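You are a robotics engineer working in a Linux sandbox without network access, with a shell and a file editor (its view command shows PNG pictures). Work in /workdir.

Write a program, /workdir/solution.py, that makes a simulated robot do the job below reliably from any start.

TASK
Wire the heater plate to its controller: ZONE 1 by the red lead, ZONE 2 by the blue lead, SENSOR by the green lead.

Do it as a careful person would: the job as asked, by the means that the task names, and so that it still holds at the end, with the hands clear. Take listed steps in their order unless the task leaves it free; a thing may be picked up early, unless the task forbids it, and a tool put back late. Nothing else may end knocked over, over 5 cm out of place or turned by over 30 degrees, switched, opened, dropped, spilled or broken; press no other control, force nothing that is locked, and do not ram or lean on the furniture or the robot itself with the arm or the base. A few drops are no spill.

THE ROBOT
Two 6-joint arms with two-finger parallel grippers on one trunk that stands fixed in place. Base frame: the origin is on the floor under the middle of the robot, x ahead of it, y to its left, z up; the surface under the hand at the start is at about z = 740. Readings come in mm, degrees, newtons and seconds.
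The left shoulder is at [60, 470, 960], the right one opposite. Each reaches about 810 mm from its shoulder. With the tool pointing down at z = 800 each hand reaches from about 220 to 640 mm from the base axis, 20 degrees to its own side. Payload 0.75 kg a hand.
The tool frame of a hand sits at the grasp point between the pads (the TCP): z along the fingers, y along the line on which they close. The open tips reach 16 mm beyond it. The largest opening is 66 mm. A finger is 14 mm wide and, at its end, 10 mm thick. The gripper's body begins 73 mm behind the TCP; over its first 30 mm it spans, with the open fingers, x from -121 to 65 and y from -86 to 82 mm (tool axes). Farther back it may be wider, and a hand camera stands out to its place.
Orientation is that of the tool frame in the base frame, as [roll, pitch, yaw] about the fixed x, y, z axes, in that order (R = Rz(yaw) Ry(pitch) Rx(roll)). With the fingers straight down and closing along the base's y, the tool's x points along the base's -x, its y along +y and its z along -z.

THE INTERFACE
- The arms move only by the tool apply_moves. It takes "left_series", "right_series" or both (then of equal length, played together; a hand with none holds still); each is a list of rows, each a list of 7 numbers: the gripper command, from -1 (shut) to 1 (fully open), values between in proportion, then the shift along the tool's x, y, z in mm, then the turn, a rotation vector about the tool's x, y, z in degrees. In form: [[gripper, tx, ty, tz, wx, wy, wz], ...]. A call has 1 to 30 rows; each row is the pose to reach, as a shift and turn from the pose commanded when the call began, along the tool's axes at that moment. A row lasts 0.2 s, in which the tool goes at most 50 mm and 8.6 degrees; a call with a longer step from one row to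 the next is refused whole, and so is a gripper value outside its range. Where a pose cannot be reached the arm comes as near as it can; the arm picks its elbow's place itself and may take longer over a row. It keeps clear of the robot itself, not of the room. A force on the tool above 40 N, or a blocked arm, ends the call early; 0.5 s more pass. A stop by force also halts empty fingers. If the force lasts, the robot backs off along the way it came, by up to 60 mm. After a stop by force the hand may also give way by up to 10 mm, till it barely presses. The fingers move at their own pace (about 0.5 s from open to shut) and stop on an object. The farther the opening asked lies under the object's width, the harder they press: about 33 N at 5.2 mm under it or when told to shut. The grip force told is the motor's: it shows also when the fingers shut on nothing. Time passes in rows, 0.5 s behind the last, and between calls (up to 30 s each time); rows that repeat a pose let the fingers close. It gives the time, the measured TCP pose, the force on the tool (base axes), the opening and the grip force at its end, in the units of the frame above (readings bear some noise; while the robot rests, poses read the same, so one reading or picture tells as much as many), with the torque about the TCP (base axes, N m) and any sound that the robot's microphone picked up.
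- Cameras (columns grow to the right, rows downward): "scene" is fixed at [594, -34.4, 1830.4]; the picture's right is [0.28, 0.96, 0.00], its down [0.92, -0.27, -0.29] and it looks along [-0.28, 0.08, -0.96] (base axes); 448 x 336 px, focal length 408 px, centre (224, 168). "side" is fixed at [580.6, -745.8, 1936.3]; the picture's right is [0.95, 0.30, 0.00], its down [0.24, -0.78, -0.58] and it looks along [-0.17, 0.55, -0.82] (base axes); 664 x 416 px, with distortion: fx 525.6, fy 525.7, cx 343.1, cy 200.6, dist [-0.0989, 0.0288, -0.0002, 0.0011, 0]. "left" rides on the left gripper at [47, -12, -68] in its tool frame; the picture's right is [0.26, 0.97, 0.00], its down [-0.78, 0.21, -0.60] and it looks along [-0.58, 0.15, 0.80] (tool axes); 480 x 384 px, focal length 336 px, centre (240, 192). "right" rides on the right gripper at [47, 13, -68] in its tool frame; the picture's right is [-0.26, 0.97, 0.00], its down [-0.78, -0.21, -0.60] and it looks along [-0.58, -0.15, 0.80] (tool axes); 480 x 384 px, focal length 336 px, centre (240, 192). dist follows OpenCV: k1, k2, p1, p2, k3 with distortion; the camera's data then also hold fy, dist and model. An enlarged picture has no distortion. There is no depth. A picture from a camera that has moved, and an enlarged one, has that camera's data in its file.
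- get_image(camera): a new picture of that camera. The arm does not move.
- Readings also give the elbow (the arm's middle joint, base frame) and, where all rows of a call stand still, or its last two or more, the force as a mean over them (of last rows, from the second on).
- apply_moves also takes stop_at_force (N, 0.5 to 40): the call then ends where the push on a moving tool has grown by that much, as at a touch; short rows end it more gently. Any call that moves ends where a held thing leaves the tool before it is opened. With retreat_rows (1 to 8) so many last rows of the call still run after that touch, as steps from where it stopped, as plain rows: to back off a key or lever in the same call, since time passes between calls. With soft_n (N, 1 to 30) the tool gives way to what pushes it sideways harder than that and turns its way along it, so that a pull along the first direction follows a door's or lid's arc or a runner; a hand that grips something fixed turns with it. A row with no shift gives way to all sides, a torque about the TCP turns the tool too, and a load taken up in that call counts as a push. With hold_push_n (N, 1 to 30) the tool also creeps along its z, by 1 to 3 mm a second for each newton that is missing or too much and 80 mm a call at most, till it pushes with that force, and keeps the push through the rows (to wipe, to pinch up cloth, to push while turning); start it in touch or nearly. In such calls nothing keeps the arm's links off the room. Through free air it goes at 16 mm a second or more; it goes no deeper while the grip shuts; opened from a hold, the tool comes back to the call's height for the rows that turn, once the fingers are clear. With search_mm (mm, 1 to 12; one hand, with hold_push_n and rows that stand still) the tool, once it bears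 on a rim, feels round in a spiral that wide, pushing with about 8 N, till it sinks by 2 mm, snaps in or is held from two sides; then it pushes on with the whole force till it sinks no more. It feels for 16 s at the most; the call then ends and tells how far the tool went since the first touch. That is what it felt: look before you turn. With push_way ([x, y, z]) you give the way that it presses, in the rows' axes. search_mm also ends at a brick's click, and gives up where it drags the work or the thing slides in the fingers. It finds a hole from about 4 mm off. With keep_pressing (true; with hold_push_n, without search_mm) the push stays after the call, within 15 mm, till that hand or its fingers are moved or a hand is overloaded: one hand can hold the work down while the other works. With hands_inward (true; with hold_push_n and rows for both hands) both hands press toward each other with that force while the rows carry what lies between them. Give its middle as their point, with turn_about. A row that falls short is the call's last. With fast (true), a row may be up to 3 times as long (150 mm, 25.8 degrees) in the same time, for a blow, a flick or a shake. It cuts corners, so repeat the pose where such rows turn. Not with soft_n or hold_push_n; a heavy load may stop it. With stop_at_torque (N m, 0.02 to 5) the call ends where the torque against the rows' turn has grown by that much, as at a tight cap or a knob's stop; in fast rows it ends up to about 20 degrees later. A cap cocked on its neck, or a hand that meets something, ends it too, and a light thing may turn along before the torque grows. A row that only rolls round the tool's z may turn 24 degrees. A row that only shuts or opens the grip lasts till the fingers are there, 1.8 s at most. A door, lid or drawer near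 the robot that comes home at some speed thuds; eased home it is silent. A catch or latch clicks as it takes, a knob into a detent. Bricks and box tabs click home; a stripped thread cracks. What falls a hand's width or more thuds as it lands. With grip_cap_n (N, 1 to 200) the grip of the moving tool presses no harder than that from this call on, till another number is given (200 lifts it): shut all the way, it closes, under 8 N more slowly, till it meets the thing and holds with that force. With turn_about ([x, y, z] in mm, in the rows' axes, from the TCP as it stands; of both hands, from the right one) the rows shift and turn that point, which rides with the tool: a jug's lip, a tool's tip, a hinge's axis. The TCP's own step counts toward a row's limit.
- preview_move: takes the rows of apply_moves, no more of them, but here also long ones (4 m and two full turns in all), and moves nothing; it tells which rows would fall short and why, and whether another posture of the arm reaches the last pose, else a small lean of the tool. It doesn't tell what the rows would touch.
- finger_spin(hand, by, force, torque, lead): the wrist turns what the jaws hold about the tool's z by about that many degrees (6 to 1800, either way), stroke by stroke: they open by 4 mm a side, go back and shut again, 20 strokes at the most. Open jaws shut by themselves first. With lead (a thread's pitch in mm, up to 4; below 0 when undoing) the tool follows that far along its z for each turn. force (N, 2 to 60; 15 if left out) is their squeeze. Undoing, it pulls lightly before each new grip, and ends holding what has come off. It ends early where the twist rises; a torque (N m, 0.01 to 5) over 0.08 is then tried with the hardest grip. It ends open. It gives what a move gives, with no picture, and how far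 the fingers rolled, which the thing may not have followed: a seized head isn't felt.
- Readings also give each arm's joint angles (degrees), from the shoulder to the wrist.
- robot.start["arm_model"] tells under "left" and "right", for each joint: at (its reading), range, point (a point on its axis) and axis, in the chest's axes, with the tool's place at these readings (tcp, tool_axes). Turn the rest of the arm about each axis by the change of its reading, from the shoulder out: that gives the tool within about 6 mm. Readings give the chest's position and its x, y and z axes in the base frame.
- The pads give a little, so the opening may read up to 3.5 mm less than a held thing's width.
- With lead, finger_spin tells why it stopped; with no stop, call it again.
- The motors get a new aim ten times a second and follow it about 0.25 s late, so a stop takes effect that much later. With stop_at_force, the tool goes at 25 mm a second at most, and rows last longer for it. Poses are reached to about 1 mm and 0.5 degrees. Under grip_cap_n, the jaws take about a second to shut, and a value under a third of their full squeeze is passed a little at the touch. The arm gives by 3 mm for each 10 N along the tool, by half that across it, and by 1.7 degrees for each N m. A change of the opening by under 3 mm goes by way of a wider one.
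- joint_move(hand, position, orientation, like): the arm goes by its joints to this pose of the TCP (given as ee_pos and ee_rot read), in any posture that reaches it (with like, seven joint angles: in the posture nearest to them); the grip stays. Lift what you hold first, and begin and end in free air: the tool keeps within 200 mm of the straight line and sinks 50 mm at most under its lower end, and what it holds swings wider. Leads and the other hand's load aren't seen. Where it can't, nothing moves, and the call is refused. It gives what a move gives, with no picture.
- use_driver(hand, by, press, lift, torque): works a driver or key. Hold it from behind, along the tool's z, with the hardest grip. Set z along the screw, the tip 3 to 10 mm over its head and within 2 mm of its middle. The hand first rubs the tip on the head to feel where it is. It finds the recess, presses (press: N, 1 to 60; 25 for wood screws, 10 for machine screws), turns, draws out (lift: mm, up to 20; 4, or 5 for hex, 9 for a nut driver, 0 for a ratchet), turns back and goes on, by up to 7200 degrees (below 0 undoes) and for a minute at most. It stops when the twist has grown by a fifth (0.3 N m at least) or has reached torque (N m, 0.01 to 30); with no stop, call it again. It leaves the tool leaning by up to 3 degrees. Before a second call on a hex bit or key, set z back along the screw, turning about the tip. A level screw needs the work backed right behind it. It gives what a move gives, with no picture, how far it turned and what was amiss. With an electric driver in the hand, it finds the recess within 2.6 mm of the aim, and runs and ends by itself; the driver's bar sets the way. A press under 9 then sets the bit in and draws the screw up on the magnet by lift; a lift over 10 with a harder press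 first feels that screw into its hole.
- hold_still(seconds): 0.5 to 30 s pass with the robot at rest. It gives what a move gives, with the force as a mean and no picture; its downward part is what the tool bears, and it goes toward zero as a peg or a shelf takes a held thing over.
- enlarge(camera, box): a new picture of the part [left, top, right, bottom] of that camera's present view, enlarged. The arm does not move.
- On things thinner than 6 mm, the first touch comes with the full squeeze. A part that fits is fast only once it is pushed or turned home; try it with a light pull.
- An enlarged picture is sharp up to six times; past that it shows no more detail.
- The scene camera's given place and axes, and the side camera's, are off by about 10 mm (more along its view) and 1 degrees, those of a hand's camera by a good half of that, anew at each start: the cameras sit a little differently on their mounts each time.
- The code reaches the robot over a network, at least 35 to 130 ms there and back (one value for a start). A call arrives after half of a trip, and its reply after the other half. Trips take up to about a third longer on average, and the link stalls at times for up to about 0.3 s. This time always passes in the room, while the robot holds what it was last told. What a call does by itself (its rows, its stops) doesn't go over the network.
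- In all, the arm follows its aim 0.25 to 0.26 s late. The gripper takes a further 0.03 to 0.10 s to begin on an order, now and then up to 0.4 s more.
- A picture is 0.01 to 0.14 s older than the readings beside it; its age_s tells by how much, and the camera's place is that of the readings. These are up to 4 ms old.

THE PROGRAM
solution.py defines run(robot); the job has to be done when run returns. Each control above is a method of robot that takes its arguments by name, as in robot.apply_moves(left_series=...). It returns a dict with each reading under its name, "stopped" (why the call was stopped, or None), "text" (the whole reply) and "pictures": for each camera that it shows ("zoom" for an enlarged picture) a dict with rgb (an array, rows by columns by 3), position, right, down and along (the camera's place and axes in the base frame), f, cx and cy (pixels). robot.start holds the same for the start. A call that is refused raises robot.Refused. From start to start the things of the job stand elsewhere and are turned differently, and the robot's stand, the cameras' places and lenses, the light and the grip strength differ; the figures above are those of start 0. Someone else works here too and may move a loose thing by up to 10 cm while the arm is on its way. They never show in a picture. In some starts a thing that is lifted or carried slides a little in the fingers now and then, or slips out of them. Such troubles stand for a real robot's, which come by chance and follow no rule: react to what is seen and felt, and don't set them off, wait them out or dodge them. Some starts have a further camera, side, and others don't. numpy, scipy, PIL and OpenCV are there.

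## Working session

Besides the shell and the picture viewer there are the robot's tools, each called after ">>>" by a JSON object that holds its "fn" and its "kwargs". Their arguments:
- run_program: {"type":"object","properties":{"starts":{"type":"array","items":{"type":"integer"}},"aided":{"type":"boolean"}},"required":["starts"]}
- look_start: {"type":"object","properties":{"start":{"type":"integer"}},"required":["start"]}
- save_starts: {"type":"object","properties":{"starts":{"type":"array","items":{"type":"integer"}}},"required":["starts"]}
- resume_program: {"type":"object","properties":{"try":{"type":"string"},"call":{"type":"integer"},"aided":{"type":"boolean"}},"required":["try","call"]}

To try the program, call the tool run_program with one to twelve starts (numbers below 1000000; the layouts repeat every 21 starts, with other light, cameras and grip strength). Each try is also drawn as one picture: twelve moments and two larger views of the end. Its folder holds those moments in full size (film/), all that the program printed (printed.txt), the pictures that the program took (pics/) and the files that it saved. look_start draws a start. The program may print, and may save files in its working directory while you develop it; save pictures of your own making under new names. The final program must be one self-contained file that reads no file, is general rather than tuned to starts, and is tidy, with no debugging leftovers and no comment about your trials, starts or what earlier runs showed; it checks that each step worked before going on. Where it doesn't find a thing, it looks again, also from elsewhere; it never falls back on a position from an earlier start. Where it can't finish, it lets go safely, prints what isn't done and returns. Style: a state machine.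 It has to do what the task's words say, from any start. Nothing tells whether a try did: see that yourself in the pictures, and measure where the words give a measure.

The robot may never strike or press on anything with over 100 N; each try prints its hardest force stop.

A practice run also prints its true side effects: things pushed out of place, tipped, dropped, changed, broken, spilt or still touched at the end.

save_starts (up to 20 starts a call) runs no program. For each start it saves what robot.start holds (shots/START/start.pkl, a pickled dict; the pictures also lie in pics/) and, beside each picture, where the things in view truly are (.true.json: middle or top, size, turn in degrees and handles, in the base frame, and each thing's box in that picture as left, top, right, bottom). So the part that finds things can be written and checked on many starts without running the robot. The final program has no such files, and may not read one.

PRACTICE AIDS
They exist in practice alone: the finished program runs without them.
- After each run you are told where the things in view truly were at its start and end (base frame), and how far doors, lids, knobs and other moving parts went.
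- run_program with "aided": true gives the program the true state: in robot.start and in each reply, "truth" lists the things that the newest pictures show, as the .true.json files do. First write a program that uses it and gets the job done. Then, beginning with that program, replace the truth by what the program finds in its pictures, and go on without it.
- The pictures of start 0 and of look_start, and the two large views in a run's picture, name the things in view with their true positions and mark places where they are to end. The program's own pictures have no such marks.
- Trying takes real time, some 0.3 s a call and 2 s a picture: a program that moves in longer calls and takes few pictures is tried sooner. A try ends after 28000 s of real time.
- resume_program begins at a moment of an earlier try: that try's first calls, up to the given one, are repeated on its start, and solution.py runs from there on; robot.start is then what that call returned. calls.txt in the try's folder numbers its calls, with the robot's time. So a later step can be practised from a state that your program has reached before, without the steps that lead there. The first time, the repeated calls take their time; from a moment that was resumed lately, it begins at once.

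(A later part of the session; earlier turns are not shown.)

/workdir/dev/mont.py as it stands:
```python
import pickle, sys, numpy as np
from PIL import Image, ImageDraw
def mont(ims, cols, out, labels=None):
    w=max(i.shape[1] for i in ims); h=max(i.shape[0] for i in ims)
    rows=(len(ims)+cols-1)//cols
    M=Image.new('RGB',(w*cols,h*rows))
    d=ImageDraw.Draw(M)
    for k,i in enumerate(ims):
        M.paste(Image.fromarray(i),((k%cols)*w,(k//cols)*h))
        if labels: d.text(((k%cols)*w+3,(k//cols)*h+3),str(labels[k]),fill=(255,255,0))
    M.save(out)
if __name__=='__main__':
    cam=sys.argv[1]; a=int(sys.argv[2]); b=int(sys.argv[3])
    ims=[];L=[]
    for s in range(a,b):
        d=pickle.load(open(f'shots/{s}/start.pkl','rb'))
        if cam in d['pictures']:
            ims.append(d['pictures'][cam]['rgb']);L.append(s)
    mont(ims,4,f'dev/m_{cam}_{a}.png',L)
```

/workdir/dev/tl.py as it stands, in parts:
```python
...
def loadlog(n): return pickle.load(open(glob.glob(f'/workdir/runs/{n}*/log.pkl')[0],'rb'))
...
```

```bash
cd /workdir/dev; cat > pics.py <<'EOF'
import sys; from tl import *
L=loadlog(sys.argv[1]); pics={d['n']:(h,d) for k,h,d in L if k=='pic'}
want=[]
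for a in sys.argv[3:]:
    if '-' in a: lo,hi=a.split('-'); want+=range(int(lo),int(hi)+1)
    else: want.append(int(a))
want=[n for n in want if n in pics]
mont([(255*(pics[n][1]['picture']['rgb']/255.)**0.8).astype(np.uint8) for n in want],int(sys.argv[2]),'/workdir/dev/v.png',['%d %s %s'%(n,pics[n][0],pics[n][1]['state']) for n in want])
EOF
python3 pics.py 012 4 9 10 27 28; grep -E "held|^GRIP|heard|RECOVER" ../runs/012*/log.txt | grep -A2 "^GRIP" | grep -v "^--" | cut -c1-150 | head -70
cat > t15.py <<'EOF'
from tl import *
import sys
PLAY = np.array([0.22, 1.0, 0.6, 0.25, 0.35, 0.25])
L=loadlog(sys.argv[1])
for h in ('left','right'):
    M=[d for k,hh,d in L if k=='move' and hh==h and not d['stopped'] and d['state'] not in('push',)]
    for d in M[:22]:
        print(h[0],d['state'][:6],'cmd-q',d['aims'][-1]-d['q'],'last step',np.sign((d['aims'][-1]-(d['aims'][-2] if len(d['aims'])>1 else d['q0'])).round(2)))
EOF
python3 t15.py 012
```

```text
GRIP 47s call 26
  #10 held True 17.5 [ 2.1 -0.5  0.4] [ 0.  -1.2 -1.1] q0.77 T[ 477. -290.  790.] y-49 t0
  #11 held True 17.5 [ 2.4 -0.5  0.3] [ 0.  -1.3 -1.2] q0.64 T[ 410. -132.  864.] y3 t0
GRIP 112s call 83
  #28 held True 16.3 [  2.    0.3 -11. ] [-0.  -0.8  0.4] q0.76 T[476. 277. 794.] y12 t0
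  #29 held True 16.3 [  2.8   0.6 -11.2] [-0.  -1.1  0.6] q0.77 T[487. 281. 852.] y6 t-1
GRIP 257s call 184
  #66 held True 17.4 [ 0.1  0.8 -1.2] [0.  0.3 1.1] q0.58 T[374. 324. 798.] y51 t0
  #67 held True 17.0 [-1.1  0.6 -0.5] [0.  1.5 1.5] q0.50 T[496. 217. 865.] y5 t1
GRIP 316s call 234
RECOVER 317s call 235 blue heater plate
GRIP 334s call 254
RECOVER 336s call 255 blue heater plate
GRIP 353s call 274
RECOVER 354s call 275 blue heater plate
GRIP 371s call 294
  heard None stopped in row 1 (right hand): the held thing left the tool; the commanded pose is now the
RECOVER 372s call 295 blue heater plate
GRIP 383s call 307
  #106 held True 17.3 [ 0.9 -0.4 -0.7] [-0.  -0.4  0.1] q0.52 T[ 374. -218.  790.] y-43 t0
  #107 held True 17.3 [-1.6 -0.2  0.1] [0.  0.3 0. ] q0.56 T[400. -14. 849.] y4 t-1
GRIP 446s call 367
RECOVER 447s call 368 green heater plate
GRIP 479s call 388
RECOVER 480s call 389 green controller
GRIP 509s call 408
RECOVER 510s call 409 green controller
GRIP 540s call 428
RECOVER 541s call 429 green controller
GRIP 570s call 448
RECOVER 571s call 449 green controller
GRIP 600s call 468
RECOVER 601s call 469 green controller
GRIP 630s call 488
RECOVER 631s call 489 green controller
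GRIP 661s call 508
RECOVER 662s call 509 green controller
GRIP 691s call 528
RECOVER 692s call 529 green controller
GRIP 716s call 549
RECOVER 716s call 550 green heater plate
GRIP 727s call 562
  #183 held False 0.0 [ 1.3  0.  -2.4] [ 0.1  2.9 -0.7] q0.34 T[ 288. -201.  749.] y-56 t0
RECOVER 730s call 565 green heater plate
GRIP 742s call 578
  #188 held True 17.5 [-4.1 -0.6 -0.3] [ 0.  -1.4 -1.1] q0.69 T[ 284. -203.  793.] y-57 t1
  #189 held True 17.5 [-5.3 -0.2  0.2] [ 0.  -0.9 -0.7] q0.68 T[410. -77. 859.] y4 t1
GRIP 843s call 661
RECOVER 844s call 662 green heater plate
GRIP 878s call 681
RECOVER 879s call 682 green heater plate
GRIP 915s call 701
RECOVER 916s call 702 green heater plate
GRIP 952s call 721
RECOVER 953s call 722 green heater plate
l calibr cmd-q [-0.    0.74  0.81 -0.13 -0.75 -0.09] last step [ 0.  1.  1.  0. -1.  0.]
l survey cmd-q [ 0.06  0.86  0.42 -0.1  -0.58  0.07] last step [ 0.  1.  1. -1. -1.  1.]
l survey cmd-q [ 0.18 -0.47  0.27 -0.13  0.28  0.28] last step [0. 0. 0. 0. 0. 0.]
l survey cmd-q [ 0.23  1.   -0.61  0.18  0.1   0.53] last step [0. 0. 0. 0. 0. 0.]
l survey cmd-q [ 0.05  0.47 -0.4  -0.49  0.12  0.1 ] last step [ 0.  0.  1.  0. -1.  0.]
l hover cmd-q [ 0.42  0.23  0.57 -0.43 -0.52  0.38] last step [ 0.  1.  1.  1. -1. -1.]
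l hover cmd-q [ 0.25  1.04  0.73 -0.41 -1.02  0.48] last step [ 0.  1.  1. -1. -1.  1.]
l hover cmd-q [ 0.14  1.34  0.71 -1.35 -0.41  1.72] last step [ 0.  1.  1. -1. -1.  1.]
l descen cmd-q [ 0.17  1.38 -0.24 -2.85 -0.17  3.27] last step [-1.  1. -1. -1. -1.  1.]
l descen cmd-q [-0.01  1.31 -0.35 -2.2  -0.26  2.08] last step [-1.  1. -1. -1. -1.  1.]
l descen cmd-q [ 0.3   1.32 -0.05 -1.53 -0.11  1.76] last step [ 1.  1. -1. -1. -1.  1.]
l descen cmd-q [ 0.23 -0.96  0.66 -1.36  0.47  1.58] last step [ 1. -1.  1.  1.  1. -1.]
l descen cmd-q [ 0.23  1.3  -0.09 -2.77 -0.2   3.03] last step [ 0.  1. -1. -1. -1.  1.]
l descen cmd-q [ 0.24 -0.96  0.71 -1.97  0.17  2.19] last step [ 1. -1.  1.  1.  1. -1.]
l descen cmd-q [ 0.24  1.21  0.06 -3.59 -0.49  3.75] last step [ 1.  1. -1. -1. -1.  1.]
l descen cmd-q [ 0.2  -1.05  0.95 -2.58  0.21  2.81] last step [-1. -1.  1.  1.  1. -1.]
l grip cmd-q [ 0.2  -0.81 -0.32 -1.35  0.08  1.57] last step [ 0. -1. -1.  1.  1. -1.]
l carry cmd-q [-0.09  0.87  0.75 -0.9  -1.08  0.79] last step [0. 0. 0. 0. 0. 0.]
l align cmd-q [-0.06  1.01 -0.17 -1.73 -0.24  1.72] last step [-1.  1. -1.  1.  1. -1.]
l align cmd-q [-0.08  0.99 -0.27 -1.62 -0.3   1.88] last step [-1.  1. -1.  1.  1. -1.]
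l align cmd-q [-0.15  0.93 -0.17 -2.1  -0.34  2.14] last step [-1.  1. -1.  1.  1. -1.]
l align cmd-q [-0.08  1.12 -0.47 -1.34 -0.05  1.25] last step [-1.  1. -1.  1.  1. -1.]
r calibr cmd-q [ 0.49  1.06  0.27 -0.93 -0.35  0.72] last step [ 0.  1.  1.  0. -1.  0.]
r survey cmd-q [ 0.34  0.98  0.2  -0.5  -0.24  0.15] last step [ 0.  1.  1. -1. -1.  1.]
r survey cmd-q [-0.05 -0.8  -0.07 -0.44  0.5   0.13] last step [0. 0. 0. 0. 0. 0.]
r survey cmd-q [ 0.15  0.62 -0.92 -0.74  0.29  0.2 ] last step [0. 0. 0. 0. 0. 0.]
r survey cmd-q [ 0.71  0.01  0.23 -0.86 -0.31  0.63] last step [ 0.  1.  1.  1. -1. -1.]
r hover cmd-q [ 0.12  0.91  0.41 -1.03 -0.36  0.63] last step [ 0.  1.  1. -1. -1.  1.]
r descen cmd-q [-0.31  0.76  0.05 -0.73  0.15  0.4 ] last step [-1.  1.  1. -1. -1.  1.]
r descen cmd-q [-0.24  0.77 -0.66 -1.07  0.04  0.53] last step [-1.  1. -1. -1. -1.  1.]
r descen cmd-q [-0.21  1.25 -0.63 -1.25 -0.16  0.78] last step [ 0.  1. -1. -1. -1.  1.]
r grip cmd-q [-0.11 -1.83 -0.34 -0.66  0.25 -0.01] last step [ 0. -1. -1.  1.  1. -1.]
r carry cmd-q [ 0.16  0.7  -0.53  0.09 -0.25 -0.63] last step [0. 0. 0. 0. 0. 0.]
r align cmd-q [-0.18  0.53 -0.37 -0.25  0.17 -0.03] last step [-1.  1. -1.  1.  1. -1.]
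r align cmd-q [-0.16  0.67 -0.51 -0.32  0.37  0.1 ] last step [-1.  1. -1.  1.  1. -1.]
r align cmd-q [-0.13  0.68 -0.65 -0.28  0.34 -0.08] last step [-1.  1. -1.  1.  1. -1.]
r align cmd-q [-0.19  0.58 -0.39 -0.61  0.25  0.09] last step [-1.  1. -1.  1.  1. -1.]
r align cmd-q [-0.06  0.74 -0.56 -0.36  0.28  0.26] last step [-1.  1. -1.  1.  1. -1.]
r align cmd-q [-0.    1.16 -0.53 -0.42  0.35  0.11] last step [-1.  1. -1.  1.  1. -1.]
r align cmd-q [-0.07  1.12 -0.69 -0.2   0.47  0.09] last step [-1.  1. -1.  1.  1. -1.]
r align cmd-q [-0.01  0.95 -0.19 -0.32 -0.01  0.39] last step [-1.  1. -1.  1.  1. -1.]
r releas cmd-q [ 0.24 -1.19  0.03 -0.42  0.25  0.15] last step [ 1. -1.  1. -1.  1.  1.]
r hover cmd-q [ 0.65 -0.08 -0.29 -0.85  0.84  0.86] last step [0. 0. 0. 0. 0. 0.]
r search cmd-q [ 0.96  1.39 -0.17 -0.45 -0.3   1.11] last step [0. 0. 0. 0. 0. 0.]
```

View /workdir/dev/v.png

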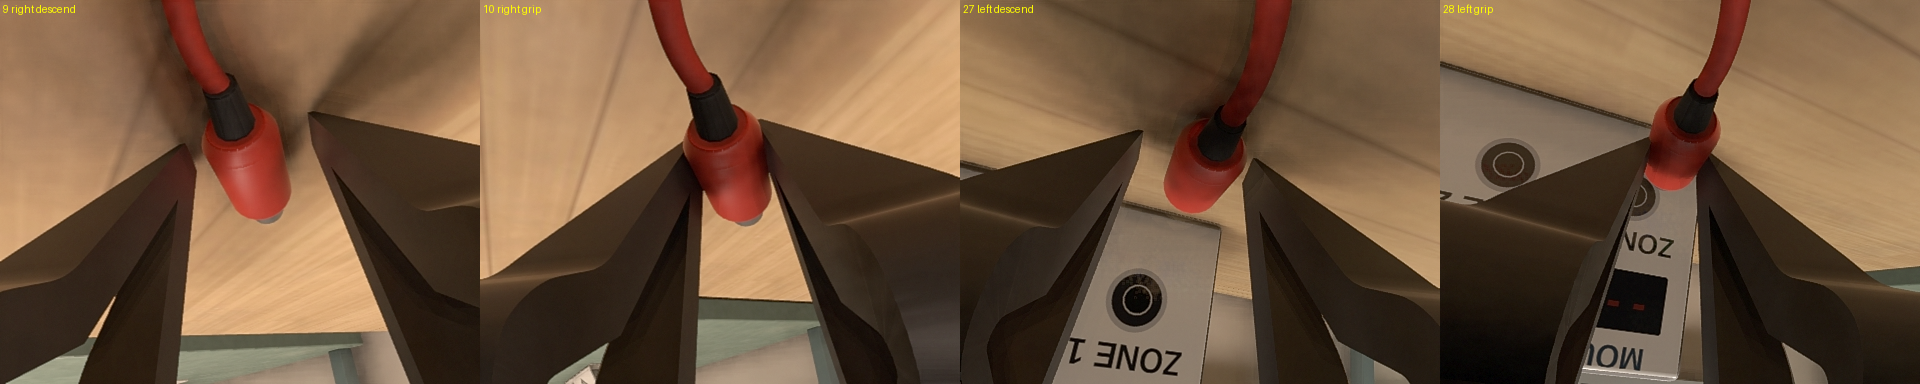

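```bash
cd /workdir/dev; grep -B9 -E "^GRIP (316|446|479|843)s" ../runs/012*/log.txt | cut -c1-150; python3 - <<'EOF'
from tl import *
L=loadlog('012')
for k,h,d in L:
    if k=='pic' and d['n'] in (9,10,27,28): print(d['n'],d['tool'][1],d['q'])
EOF
python3 pics.py 012 4 83-86 116-119 123-126
```

```text
PLAN 299s call 218 blue heater plate
HOVER 299s call 218 right 34 0 None
  #78 plug True [ 386.2 -229.9  746.2] y-41.4 t-0.7 miss [-86.3  -5.6  59.9] T[ 378. -210.  749.] y-40 t0
DESCEND 304s call 221
  #79 plug True [ 382.8 -224.7  748.2] y-41.2 t1.6 miss [-14.3   1.6  33.6] T[ 378. -210.  749.] y-40 t0
  #80 plug True [ 382.  -223.5  749.5] y-41.3 t1.0 miss [ 3.1  3.  16.5] T[ 378. -210.  749.] y-40 t0
  #81 plug True [ 382.8 -224.1  749.3] y-41.5 t1.1 miss [0.3 2.3 4. ] T[ 378. -210.  749.] y-40 t0
  #82 plug True [ 382.8 -223.9  749.2] y-41.4 t1.1 miss [0.4 3.3 5.2] T[ 378. -210.  749.] y-40 t0
  #83 plug True [ 382.6 -224.3  749.8] y-41.6 t1.1 miss [0.2 3.7 4.5] T[ 378. -210.  749.] y-40 t0
GRIP 316s call 234
--
PLAN 430s call 351 green heater plate
HOVER 430s call 351 right 28 0 None
  #119 plug True [ 293.1 -203.9  747.1] y-51.1 t-0.6 miss [-66.5  -6.6  57.2] T[ 290. -192.  749.] y-50 t0
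DESCEND 435s call 354
  #120 plug True [ 290.4 -199.5  750.2] y-50.9 t0.6 miss [-10.5  -1.1  30.7] T[ 290. -192.  749.] y-50 t0
  #121 plug True [ 290.7 -198.2  751.5] y-51.1 t0.2 miss [ 3.8 -0.8 13.2] T[ 290. -192.  749.] y-50 t0
  #122 plug True [ 291.7 -200.3  751.3] y-51.8 t-1.9 miss [-2.   3.6  2.2] T[ 290. -192.  749.] y-50 t0
  #123 plug True [ 291.7 -199.2  751.6] y-51.8 t-2.9 miss [0.6 2.4 2.7] T[ 290. -192.  749.] y-50 t0
  #124 plug True [ 291.8 -200.   751.1] y-51.9 t-2.7 miss [0.8 3.4 3.2] T[ 290. -192.  749.] y-50 t0
GRIP 446s call 367
--
PLAN 450s call 371 green controller
HOVER 450s call 371 left 28 0 None
  #125 plug True [276.1 355.1 741. ] y51.1 t-1.5 miss [-68.3 -11.   67.6] T[285. 353. 749.] y51 t0
DESCEND 460s call 375
  #126 plug True [276.2 352.8 743.7] y51.2 t-1.0 miss [-22.4   0.4  35.6] T[285. 353. 749.] y51 t0
  #127 plug True [276.6 353.  744.2] y51.3 t-1.0 miss [-19.8   0.6  34.7] T[285. 353. 749.] y51 t0
  #128 plug True [276.5 352.9 743.6] y51.2 t-1.0 miss [-27.    2.1  36.8] T[285. 353. 749.] y51 t0
  #129 plug True [276.4 353.4 743.6] y51.2 t-1.0 miss [-28.1   0.6  36.6] T[285. 353. 749.] y51 t0
  #130 plug True [276.7 353.2 743.7] y51.2 t-1.1 miss [-28.1   1.2  36.9] T[285. 353. 749.] y51 t0
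GRIP 479s call 388
--
PLAN 818s call 646 green heater plate
HOVER 818s call 646 left 28 0 None
  #206 plug True [278.6 347.  737.5] y28.4 t-0.5 miss [-95.9  -5.2 114. ] T[287. 346. 749.] y28 t0
DESCEND 821s call 648
  #207 plug True [278.5 345.5 743. ] y28.7 t-1.5 miss [-46.7 -15.6  65.6] T[287. 346. 749.] y28 t0
  #208 plug True [278.8 344.7 744.4] y28.6 t-1.0 miss [-27.7 -11.1  50.6] T[287. 346. 749.] y28 t0
  #209 plug True [278.5 345.7 744.5] y28.7 t-1.2 miss [-27.6 -11.9  38.2] T[287. 346. 749.] y28 t0
  #210 plug True [279.  345.6 744.8] y28.7 t-1.2 miss [-27.4 -10.7  38.1] T[287. 346. 749.] y28 t0
  #211 plug True [278.6 345.8 744.7] y28.8 t-1.3 miss [-27.2 -10.5  38.6] T[287. 346. 749.] y28 t0
GRIP 843s call 661
9 [ 476.96 -292.33  761.69] [ 31.9  37.6  99.1 -30.6  43.8 105.6]
10 [ 475.39 -293.14  800.42] [ 31.8  32.7  98.6 -27.3  49.3 101.4]
27 [470.81 273.67 759.23] [ 35.1  32.9 115.1 -73.1  23.4 115.6]
28 [467.3  275.02 814.41] [ 35.1  23.9 115.7 -55.2  27.2  95.5]
```

View /workdir/dev/v.png

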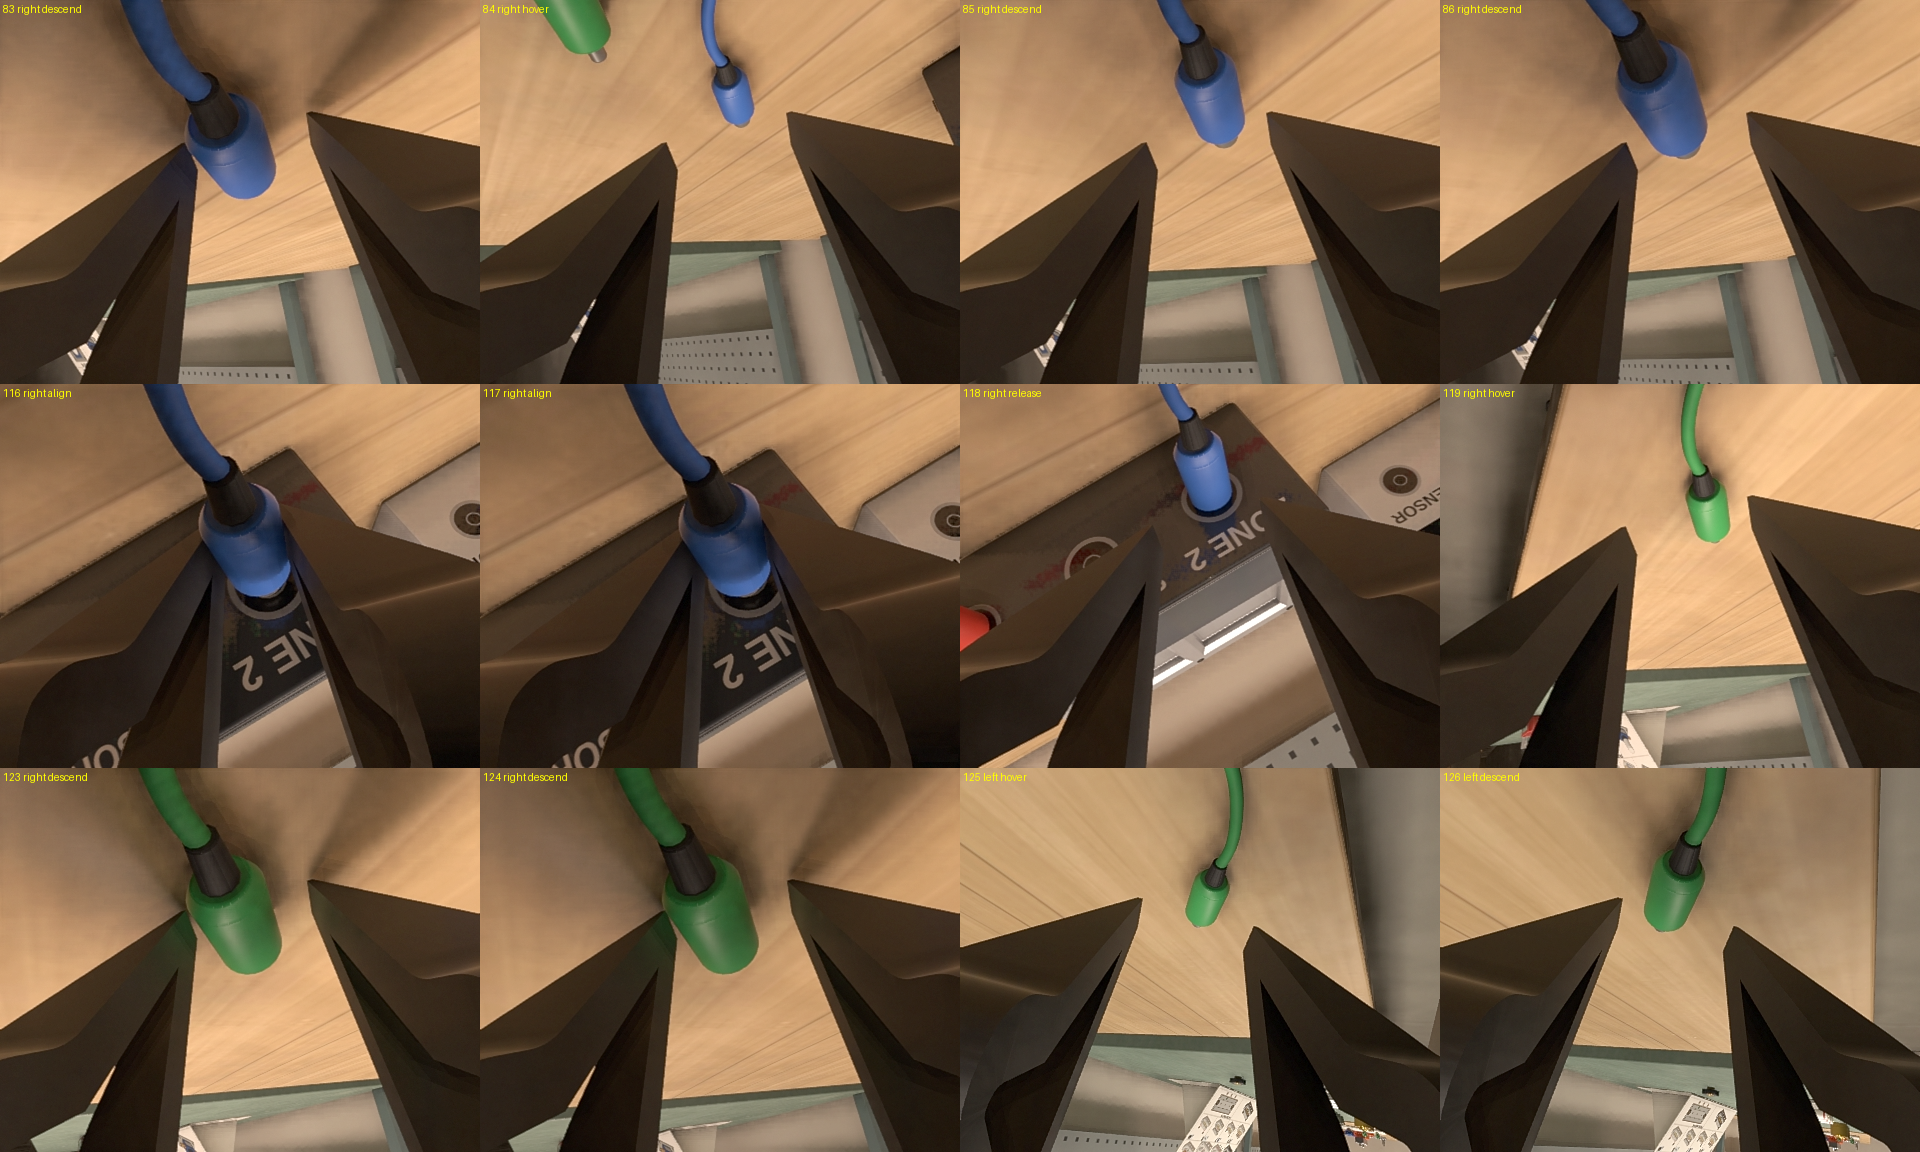

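```bash
cd /workdir/dev && wc -l *.py build.sh && cat build.sh && cat geo.py hand.py
```

```text
   127 arm.py
   108 arm0.py
    84 dbg.py
    18 ex1.py
    21 ex2.py
    20 ex3.py
    74 ex4.py
    22 ex5.py
    13 ex6.py
    40 exlib.py
   177 face.py
    21 fing.py
    75 fing2.py
   200 geo.py
    52 hand.py
    43 kin.py
    23 lay.py
   351 main.py
    19 mont.py
     8 pics.py
   138 plan.py
   123 plug.py
    44 rect.py
    16 show.py
    16 t1.py
     9 t10.py
    14 t11.py
    21 t12.py
    17 t13.py
    25 t14.py
     8 t15.py
    50 t2.py
     7 t3.py
    21 t4.py
    18 t5.py
    18 t6.py
    10 t7.py
    13 t8.py
    12 t9.py
    22 tl.py
    74 world.py
     1 build.sh
  2173 total
cd /workdir/dev; cat geo.py hand.py plug.py face.py kin.py arm.py world.py plan.py main.py "$@" > ../solution.py; python3 -c "import ast;ast.parse(open('../solution.py').read())"
import collections
import copy
import itertools

import cv2
import numpy as np
from scipy.ndimage import gaussian_filter1d, map_coordinates
from scipy.spatial.transform import Rotation

TABLE_Z = 740.0
UP = np.array([0.0, 0.0, 1.0])


def unit(v):
    return v / np.maximum(np.linalg.norm(v, axis=-1, keepdims=True), 1e-9)


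def turn(rotvec):
    return Rotation.from_rotvec(rotvec, degrees=True).as_matrix()


def turn_of(matrix):
    return Rotation.from_matrix(matrix).as_rotvec(degrees=True)


class Pose:
    """A rigid transform: rotation R and place p."""

    def __init__(self, R=None, p=(0, 0, 0)):
        self.R = np.eye(3) if R is None else np.array(R, float)
        self.p = np.array(p, float)

    def __matmul__(self, other):
        return Pose(self.R @ other.R, self(other.p))

    def __call__(self, points):
        return np.asarray(points, float) @ self.R.T + self.p

    def inv(self):
        return Pose(self.R.T, -self.R.T @ self.p)

    def moved(self, shift=(0, 0, 0), rotvec=(0, 0, 0)):
        """Shifted, and turned about its own origin, in the outer frame's axes."""
        return Pose(turn(rotvec) @ self.R, self.p + shift)

    def way_to(self, other):
        """The shift and turn with which moved gives the other pose."""
        return np.r_[other.p - self.p, turn_of(other.R @ self.R.T)]

    @property
    def yaw(self):
        return np.degrees(np.arctan2(self.R[1, 0], self.R[0, 0]))


def level(place, yaw):
    return Pose(turn([0, 0, yaw]), place)


def between(a, b, share):
    return a.moved(*np.split(a.way_to(b) * share, 2))


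def steps(a, b, mm, degrees):
    """Poses from a to b, no farther apart than that."""
    shift, rotvec = np.split(a.way_to(b), 2)
    count = int(np.ceil(max(np.linalg.norm(shift) / mm, np.linalg.norm(rotvec) / degrees, 1)))
    return [between(a, b, (k + 1) / count) for k in range(count)]


def distance(a, b):
    return np.linalg.norm(a.p - b.p)


def angle_between(a, b):
    """Degrees between the x axes of two poses."""
    return np.degrees(np.arccos(np.clip(a.R[:, 0] @ b.R[:, 0], -1, 1)))


def unrolled(pose, up):
    """The pose turned about its x until its z is nearest to up."""
    left = unit(np.cross(up, pose.R[:, 0]))
    return Pose(np.c_[pose.R[:, 0], left, np.cross(pose.R[:, 0], left)], pose.p)


class View:
    """A picture together with the pose of its camera."""

    def __init__(self, picture, pose):
        self.picture = picture
        self.rgb = picture["rgb"].astype(np.float32)
        self.grey = self.rgb.mean(2)
        self.f = picture["f"]
        self.centre = np.array([picture["cx"], picture["cy"]]) - 0.5
        self.pose = pose
        self.hidden = np.zeros(self.grey.shape, bool)

    def project(self, points):
        q = (np.asarray(points, float) - self.pose.p) @ self.pose.R
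        return q[..., :2] / np.maximum(q[..., 2:], 1.0) * self.f + self.centre

    def depth(self, points):
        return (np.asarray(points, float) - self.pose.p) @ self.pose.R[:, 2]

    def ray(self, pixels):
        q = (np.asarray(pixels, float) - self.centre) / self.f
        return np.concatenate([q, np.ones_like(q[..., :1])], -1) @ self.pose.R.T

    def on_level(self, pixels, z):
        ray = self.ray(pixels)
        return self.pose.p + ray * (z - self.pose.p[2]) / np.minimum(ray[..., 2:], -1e-3)

    def sees(self, pixels, hidden=None):
        rows, cols = self.grey.shape
        x, y = np.moveaxis(np.round(pixels).astype(int), -1, 0)
        inside = (x >= 1) & (x < cols - 1) & (y >= 1) & (y < rows - 1)
        hidden = self.hidden if hidden is None else hidden
        return inside & ~hidden[y.clip(0, rows - 1), x.clip(0, cols - 1)]


def sample(image, pixels):
    return map_coordinates(image, [pixels[..., 1], pixels[..., 0]], order=1, mode="nearest")


def edge_offsets(image, pixels, normals, reach, polarity):
    """How far along each normal the best edge lies, and its step in value.

    A polarity of 1 asks for a rise along the normal, -1 for a fall, 0 for either.
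    """
    steps = np.arange(-reach - 2, reach + 2.01, 0.5)
    profile = sample(image, pixels[:, None] + steps[:, None] * normals[:, None])
    slope = gaussian_filter1d(profile, 1.6, axis=1, order=1, mode="nearest") * 6
    polarity = np.broadcast_to(polarity, len(pixels))[:, None]
    slope = np.where(polarity == 0, np.abs(slope), slope * polarity)
    peak = (slope[:, 1:-1] >= slope[:, :-2]) & (slope[:, 1:-1] > slope[:, 2:])
    liked = slope[:, 1:-1] * peak * np.exp(-0.5 * (steps[1:-1] / (reach + 1)) ** 2)
    liked[:, :3] = liked[:, -3:] = 0
    best = liked.argmax(1) + 1
    rows = np.arange(len(pixels))
    a, b, c = slope[rows, best - 1], slope[rows, best], slope[rows, best + 1]
    fine = np.clip(0.5 * (a - c) / np.minimum(a - 2 * b + c, -1e-6), -0.5, 0.5)
    return steps[best] + 0.5 * fine, np.where(liked.max(1) > 0, b, 0)


def variances(*spread):
    return np.diag(np.square(np.array(spread, float)))


def fit_pose(pose, match, prior, covariance, reaches, noise=1.0):
    """Moves a model until its outline lies on the edges found by match(pose, reach).

    match yields (view, model points, image normals, edge pixels). The prior's covariance is
    in mm along and degrees about the outer axes; noise is an edge's error in pixels. Returns
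    the pose, its covariance and the number of edge points that agree with it.
    """
    weight = np.linalg.inv(covariance)
    info, agreeing = weight, 0
    for reach in reaches:
        matches = [m for m in match(pose, reach) if len(m[1])]
        for scale in (reach, 0.5 * reach, max(0.25 * reach, 0.6), max(0.15 * reach, 0.5)):
            off = pose.way_to(prior)
            info, pull, agreeing = weight.copy(), weight @ off, 0
            for view, points, normals, found in matches:
                world = pose(points)
                pixels = view.project(world)
                miss = ((found - pixels) * normals).sum(1)
                along = np.c_[view.f * normals, -((pixels - view.centre) * normals).sum(1)]
                push = (along / view.depth(world)[:, None]) @ view.pose.R.T
                jacobian = np.c_[push, np.radians(np.cross(world - pose.p, push))]
                trust = 1.0 / (1 + (miss / scale) ** 2) ** 2 / max(scale, noise) ** 2
                info += jacobian.T @ (jacobian * trust[:, None])
                pull += jacobian.T @ (miss * trust)
                agreeing += int((np.abs(miss) < 1.0).sum())
            step = np.linalg.solve(info, pull)
            pose = pose.moved(step[:3], step[3:])
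    return pose, np.linalg.inv(info), agreeing


def line_points(a, b, count):
    a, b = np.array(a, float), np.array(b, float)
    share = (np.arange(count)[:, None] + 0.5) / count
    return a + (b - a) * share, np.tile(unit(b - a), (count, 1))


def image_normals(view, world, tangents, outward):
    """Pixels of outline points, and unit normals there on the side of outward."""
    pixels = view.project(world)
    along = unit(view.project(world + 0.1 * tangents) - pixels)
    normals = np.c_[-along[:, 1], along[:, 0]]
    side = ((view.project(world + 0.1 * outward) - pixels) * normals).sum(1)
    return pixels, normals * np.where(side < 0, -1, 1)[:, None]


def fill_hull(mask, pixels):
    hull = cv2.convexHull(np.round(np.clip(pixels, -4000, 4000)).astype(np.int32))
    cv2.fillConvexPoly(mask, hull, 1)


def grown(mask, by):
    disc = cv2.getStructuringElement(cv2.MORPH_ELLIPSE, (2 * by + 1, 2 * by + 1))
    return cv2.dilate(mask.astype(np.uint8), disc) > 0


# A finger in the tool frame, with its pad at y = 0 and its back toward +y.
FINGER_EDGES = (
    ((7.2, 2.4, 16), (13.5, 14.8, -14), (1, 0.5, 0), 16),
    ((7.2, 0, 16), (-2.4, 0, 16), (0, -1, 1), 8),
    ((-2.4, 0, 16), (-12.65, 2.7, -14), (-1, -1, 0), 16),
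)
FINGER_TIP = ((7.2, 0, 16), (7.2, 2.4, 16), (-2.4, 0, 16), (-2.4, 2.4, 16))
FINGER_WAIST = ((17.7, 23.1, -34), (17.7, 4.0, -34), (-19.5, 4.0, -34), (-19.5, 23.1, -34))
FINGER_ROOT = tuple((x, y, z) for x, z in ((23.5, -44), (23.5, -58), (-26, -44), (-26, -58)) for y in (5, 27))


def on_finger(points, side, opening):
    return (np.asarray(points, float) + [0, opening / 2, 0]) * [1, side, 1]


def finger_mask(view, tool, opening, margin=4):
    mask = np.zeros(view.grey.shape, np.uint8)
    for side, part in itertools.product((-1, 1), (FINGER_TIP, FINGER_ROOT)):
        fill_hull(mask, view.project(tool(on_finger(FINGER_WAIST + part, side, opening))))
    return grown(mask, margin)


def calibrate_mount(pictures, mount, opening):
    """The camera's pose in the tool frame, from the outline of the open fingers."""
    parts = []
    for side in (-1, 1):
        for a, b, outward, count in FINGER_EDGES:
            points, tangents = line_points(on_finger(a, side, opening), on_finger(b, side, opening), count)
            parts.append((points, tangents, np.tile(np.multiply(outward, [1, side, 1]), (count, 1))))
    points, tangents, outward = (np.concatenate(x) for x in zip(*parts))
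    view = View(pictures[0], Pose(mount.R))
    brightest = np.max([p["rgb"].mean(2) for p in pictures], 0).astype(np.float32)
    nominal = Pose(p=-mount.p)

    blurred = cv2.GaussianBlur(np.log(brightest + 20), (0, 0), 2)
    _, normals = image_normals(view, nominal(points), tangents, outward)
    span = np.arange(-14, 14.1, 1.0)
    shifts = np.array(list(itertools.product(span, span, span[::2])))
    pixels = view.project(nominal(points) + shifts[:, None])
    step = sample(blurred, pixels + 4 * normals) - sample(blurred, pixels - 4 * normals)
    guess = nominal.moved(shifts[np.minimum(step, 0.8).sum(1).argmax()])

    def match(pose, reach):
        pixels, normals = image_normals(view, pose(points), tangents, outward)
        offsets, strength = edge_offsets(brightest, pixels, normals, reach, 1)
        good = view.sees(pixels) & (strength > 8)
        yield view, points[good], normals[good], (pixels + offsets[:, None] * normals)[good]

    pose, _, agreeing = fit_pose(guess, match, nominal, variances(10, 10, 10, 0.5, 0.5, 0.5), (8, 5, 3, 2))
    return pose.inv() @ view.pose, agreeing / len(points)
```

```bash
cd /workdir/dev && cat kin.py arm.py world.py
```

```text
class Chain:
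    """An arm's kinematics, from the robot's own model of it."""

    def __init__(self, model, chest):
        self.used = [i for i, axis in enumerate(model["axis"]) if np.linalg.norm(axis) > 0.5]
        self.rest = np.array(model["at"])[self.used]
        self.limits = np.array(model["range"])[self.used]
        self.points = chest(np.array(model["point"])[self.used])
        self.axes = unit(np.array(model["axis"])[self.used]) @ chest.R.T
        axes = Rotation.from_matrix(np.array(model["tool_axes"]).T).as_matrix()
        self.tool = chest @ Pose(axes, model["tcp"])
        self.shoulder = self.points[1]
        self.wrist = self.tool.inv()(self.points[4])

    def stretch(self, tool):
        """How far the wrist is from the shoulder."""
        return np.linalg.norm(tool(self.wrist) - self.shoulder)

    def forward(self, joints):
        """The tool's pose, and its motion (mm, degrees) for each degree of each joint."""
        carried, points, axes = Pose(), [], []
        for point, axis, angle in zip(self.points, self.axes, joints - self.rest):
            points.append(carried(point))
            axes.append(carried.R @ axis)
            R = turn(axis * angle)
            carried = carried @ Pose(R, point - R @ point)
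        tool = carried @ self.tool
        return tool, np.r_[np.radians(np.cross(axes, tool.p - np.array(points))).T, np.array(axes).T]

    def inverse(self, target, joints):
        """Joint angles near the given ones that reach the target, and by how much they miss it."""
        scale = np.array([1, 1, 1, 4, 4, 4.0])
        for _ in range(25):
            tool, jacobian = self.forward(joints)
            miss = tool.way_to(target) * scale
            if np.linalg.norm(miss) < 0.02:
                break
            jacobian = jacobian * scale[:, None]
            step = np.linalg.solve(jacobian.T @ jacobian + 0.02 * np.eye(6), jacobian.T @ miss)
            joints = np.clip(joints + step * min(1, 20 / np.abs(step).max()), *self.limits.T)
        return joints, np.linalg.norm(miss)


# Degrees by which each joint trails its command before its friction lets it follow.
PLAY = np.array([0.22, 1.0, 0.6, 0.25, 0.35, 0.25])
FULL_OPENING = 66.0
POINTING_DOWN = np.diag([-1.0, 1.0, -1.0])


class Stopped(Exception):
    """A move ended before its goal."""


def leaning(tilt):
    """Fingers down, their tips swung forward by tilt."""
    return turn([0, -tilt, 0]) @ POINTING_DOWN


def picture_pose(picture):
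    axes = np.array([picture["right"], picture["down"], picture["along"]]).T
    return Pose(Rotation.from_matrix(axes).as_matrix(), picture["position"])


class Link:
    """The robot, its latest readings and what it has heard."""

    def __init__(self, robot):
        self.robot, self.reading, self.heard = robot, robot.start, ""

    def play(self, hand, rows, **options):
        self.reading = self.robot.apply_moves(**{hand + "_series": rows}, **options)
        self.heard += str(self.reading.get("heard") or "")
        return self.reading["stopped"]


class Arm:
    """One arm with its camera. Poses are the tool's true ones, as far as they are known."""

    def __init__(self, link, name):
        start = link.reading
        self.link, self.name = link, name
        self.side = 1 if name == "left" else -1
        self.chain = Chain(start["arm_model"][name], Pose(np.array(start["chest axes"]).T, start["chest position"]))
        self.error = Pose()
        self.commanded = self.last_look = self.read
        self.grip = 1.0
        self.mount = self.read.inv() @ picture_pose(start["pictures"][name])

    @property
    def joints(self):
        return np.array(self.link.reading[self.name + "_joint angles"])[self.chain.used]

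    @property
    def read(self):
        return self.chain.forward(self.joints)[0]

    @property
    def tool(self):
        read = self.read
        return Pose(read.R @ self.error.R, read.p + self.error.p)

    @property
    def opening(self):
        return self.link.reading[self.name + "_grip_width"]

    def nudge(self, shift, rotvec):
        self.error = self.error.moved(shift, self.read.R.T @ rotvec)

    def as_read(self, tool):
        return Pose(tool.R @ self.error.R.T, tool.p - self.error.p)

    def reaches(self, tool):
        joints, miss = self.chain.inverse(self.as_read(tool), self.chain.rest)
        return miss < 1 and np.abs(joints[:, None] - self.chain.limits).min() > 4

    def command(self, aims, **options):
        """Commands these sets of joint angles, one after the other."""
        poses = [self.commanded]
        for aim in aims:
            poses += steps(poses[-1], self.chain.forward(aim)[0], 45, 8)
        for first in range(1, len(poses), 30):
            part = poses[first:first + 30]
            rows = [self.commanded.inv() @ pose for pose in part]
            rows = [[float(x) for x in (self.grip, *row.p, *turn_of(row.R))] for row in rows]
            stopped = self.link.play(self.name, rows, **options)
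            self.commanded = self.read if stopped else part[-1]
            if stopped:
                raise Stopped(stopped)

    def move(self, *goals, pace=30.0, way=None, **options):
        """Goes through the goals in straight lines, leading each joint by its play.

        With way, the last goal is reached so that the arm is ready to go on in that direction.
        """
        joints, last, aims = self.joints, self.read, []
        lead = np.clip(self.chain.inverse(self.commanded, joints)[0] - joints, -PLAY, PLAY)
        for goal in map(self.as_read, goals):
            for pose in steps(last, goal, pace, 6):
                ahead = self.chain.inverse(pose, joints)[0]
                lead = np.where(np.abs(ahead - joints) > 0.03, np.sign(ahead - joints) * PLAY, lead)
                joints = ahead
                aims.append(joints + lead)
            last = goal
        if way is not None:
            lead = np.sign(np.linalg.solve(self.chain.forward(joints)[1], np.r_[way, 0, 0, 0])) * PLAY
            aims[-1:] = [joints + lead * share for share in (-1.8, -1.8, -1.8, -0.5, 0.3, 0.75, 1)]
        self.command(aims, **options)

    def relax(self):
        self.command([self.joints])

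    def set_opening(self, width):
        grip = float(np.clip(2 * width / FULL_OPENING - 1, -1, 1))
        if grip != self.grip:
            self.grip = grip
            if self.link.play(self.name, [[grip, 0, 0, 0, 0, 0, 0]]):
                self.commanded = self.read

    def picture(self):
        return self.link.robot.get_image(camera=self.name)["pictures"][self.name]

    def view_of(self, picture):
        view = View(picture, self.tool @ self.mount)
        view.hidden = finger_mask(view, self.tool, self.opening)
        return view

    def look(self):
        return self.view_of(self.picture())


class Device:
    """A box with three labelled sockets in its front."""

    def __init__(self, name, model, size):
        self.name, self.model = name, model
        depth, width, height = size
        self.box = np.array([(0, -width / 2, TABLE_Z - SOCKET_Z), (depth, width / 2, TABLE_Z + height - SOCKET_Z)])
        self.pose = None
        self.sockets = {}
        self.seated = set()

    def nudge(self, shift, rotvec):
        if self.pose is not None:
            self.pose = self.pose.moved(shift, rotvec)

    def socket(self, colour):
        return self.pose @ Pose(p=self.sockets[colour])

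    def gap(self, points):
        """The least distance of the points from the box and the plugs in it; negative inside."""
        if self.pose is None:
            return np.inf
        points = self.pose.inv()(points)
        outside = np.maximum(self.box[0] - points, points - self.box[1])
        gaps = [np.linalg.norm(np.maximum(outside, 0), axis=1) + np.minimum(outside.max(1), 0)]
        for colour in self.seated:
            offset = points - self.sockets[colour]
            offset[:, 0] -= offset[:, 0].clip(-50, 0)
            gaps.append(np.linalg.norm(offset, axis=1) - PLUG_RADIUS)
        return np.min(gaps)


class Belief:
    """A Kalman filter over the poses of the devices and the errors in the hands' readings."""

    def __init__(self, arms, devices):
        self.rows = {member: slice(6 * k, 6 * k + 6) for k, member in enumerate(arms + devices)}
        self.covariance = np.kron(np.eye(len(self.rows)), variances(5, 5, 5, 3, 3, 3))

    def place(self, device, seen):
        """Starts afresh with a device that stands on the table about where it was seen."""
        device.pose = level((*seen.p[:2], SOCKET_Z), seen.yaw)
        rows = self.rows[device]
        self.covariance[rows] = self.covariance[:, rows] = 0
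        self.covariance[rows, rows] = variances(25, 25, 0.5, 0.2, 0.2, 10)

    def observe(self, arm, device, view, seen=None):
        """Corrects hand and device by a picture of the face; False if the face isn't where expected."""
        shift, rotvec = map(np.linalg.norm, np.split(arm.last_look.way_to(arm.read), 2))
        drift = [min(0.6 + 0.025 * shift + 0.06 * rotvec, 5)] * 3 + [min(0.15 + 0.005 * shift + 0.025 * rotvec, 2.5)] * 3
        self.covariance[self.rows[arm], self.rows[arm]] += variances(*drift)
        arm.last_look = arm.read

        effect = np.zeros((6, len(self.covariance)))
        effect[:, self.rows[device]] = np.eye(6)
        effect[:, self.rows[arm]] = -np.eye(6)
        effect[:, self.rows[arm]][:3, 3:] = np.radians(np.cross(np.eye(3), device.pose.p - arm.tool.p))
        before = effect @ self.covariance @ effect.T
        if seen is None:
            pose, after, agreeing, in_view = track_face(view, device.model, device.pose, before)
        else:
            pose, after, agreeing, in_view = fit_face(view, device.model, seen, device.pose, before, (3, 2, 2), 2.5)
        if agreeing < max(16, 0.55 * in_view):
            return False

        gain = self.covariance @ effect.T @ np.linalg.inv(before)
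        change = gain @ device.pose.way_to(pose)
        self.covariance -= gain @ (before - after) @ gain.T
        for member, rows in self.rows.items():
            member.nudge(*np.split(change[rows], 2))
        view.pose = arm.tool @ arm.mount
        return True
```

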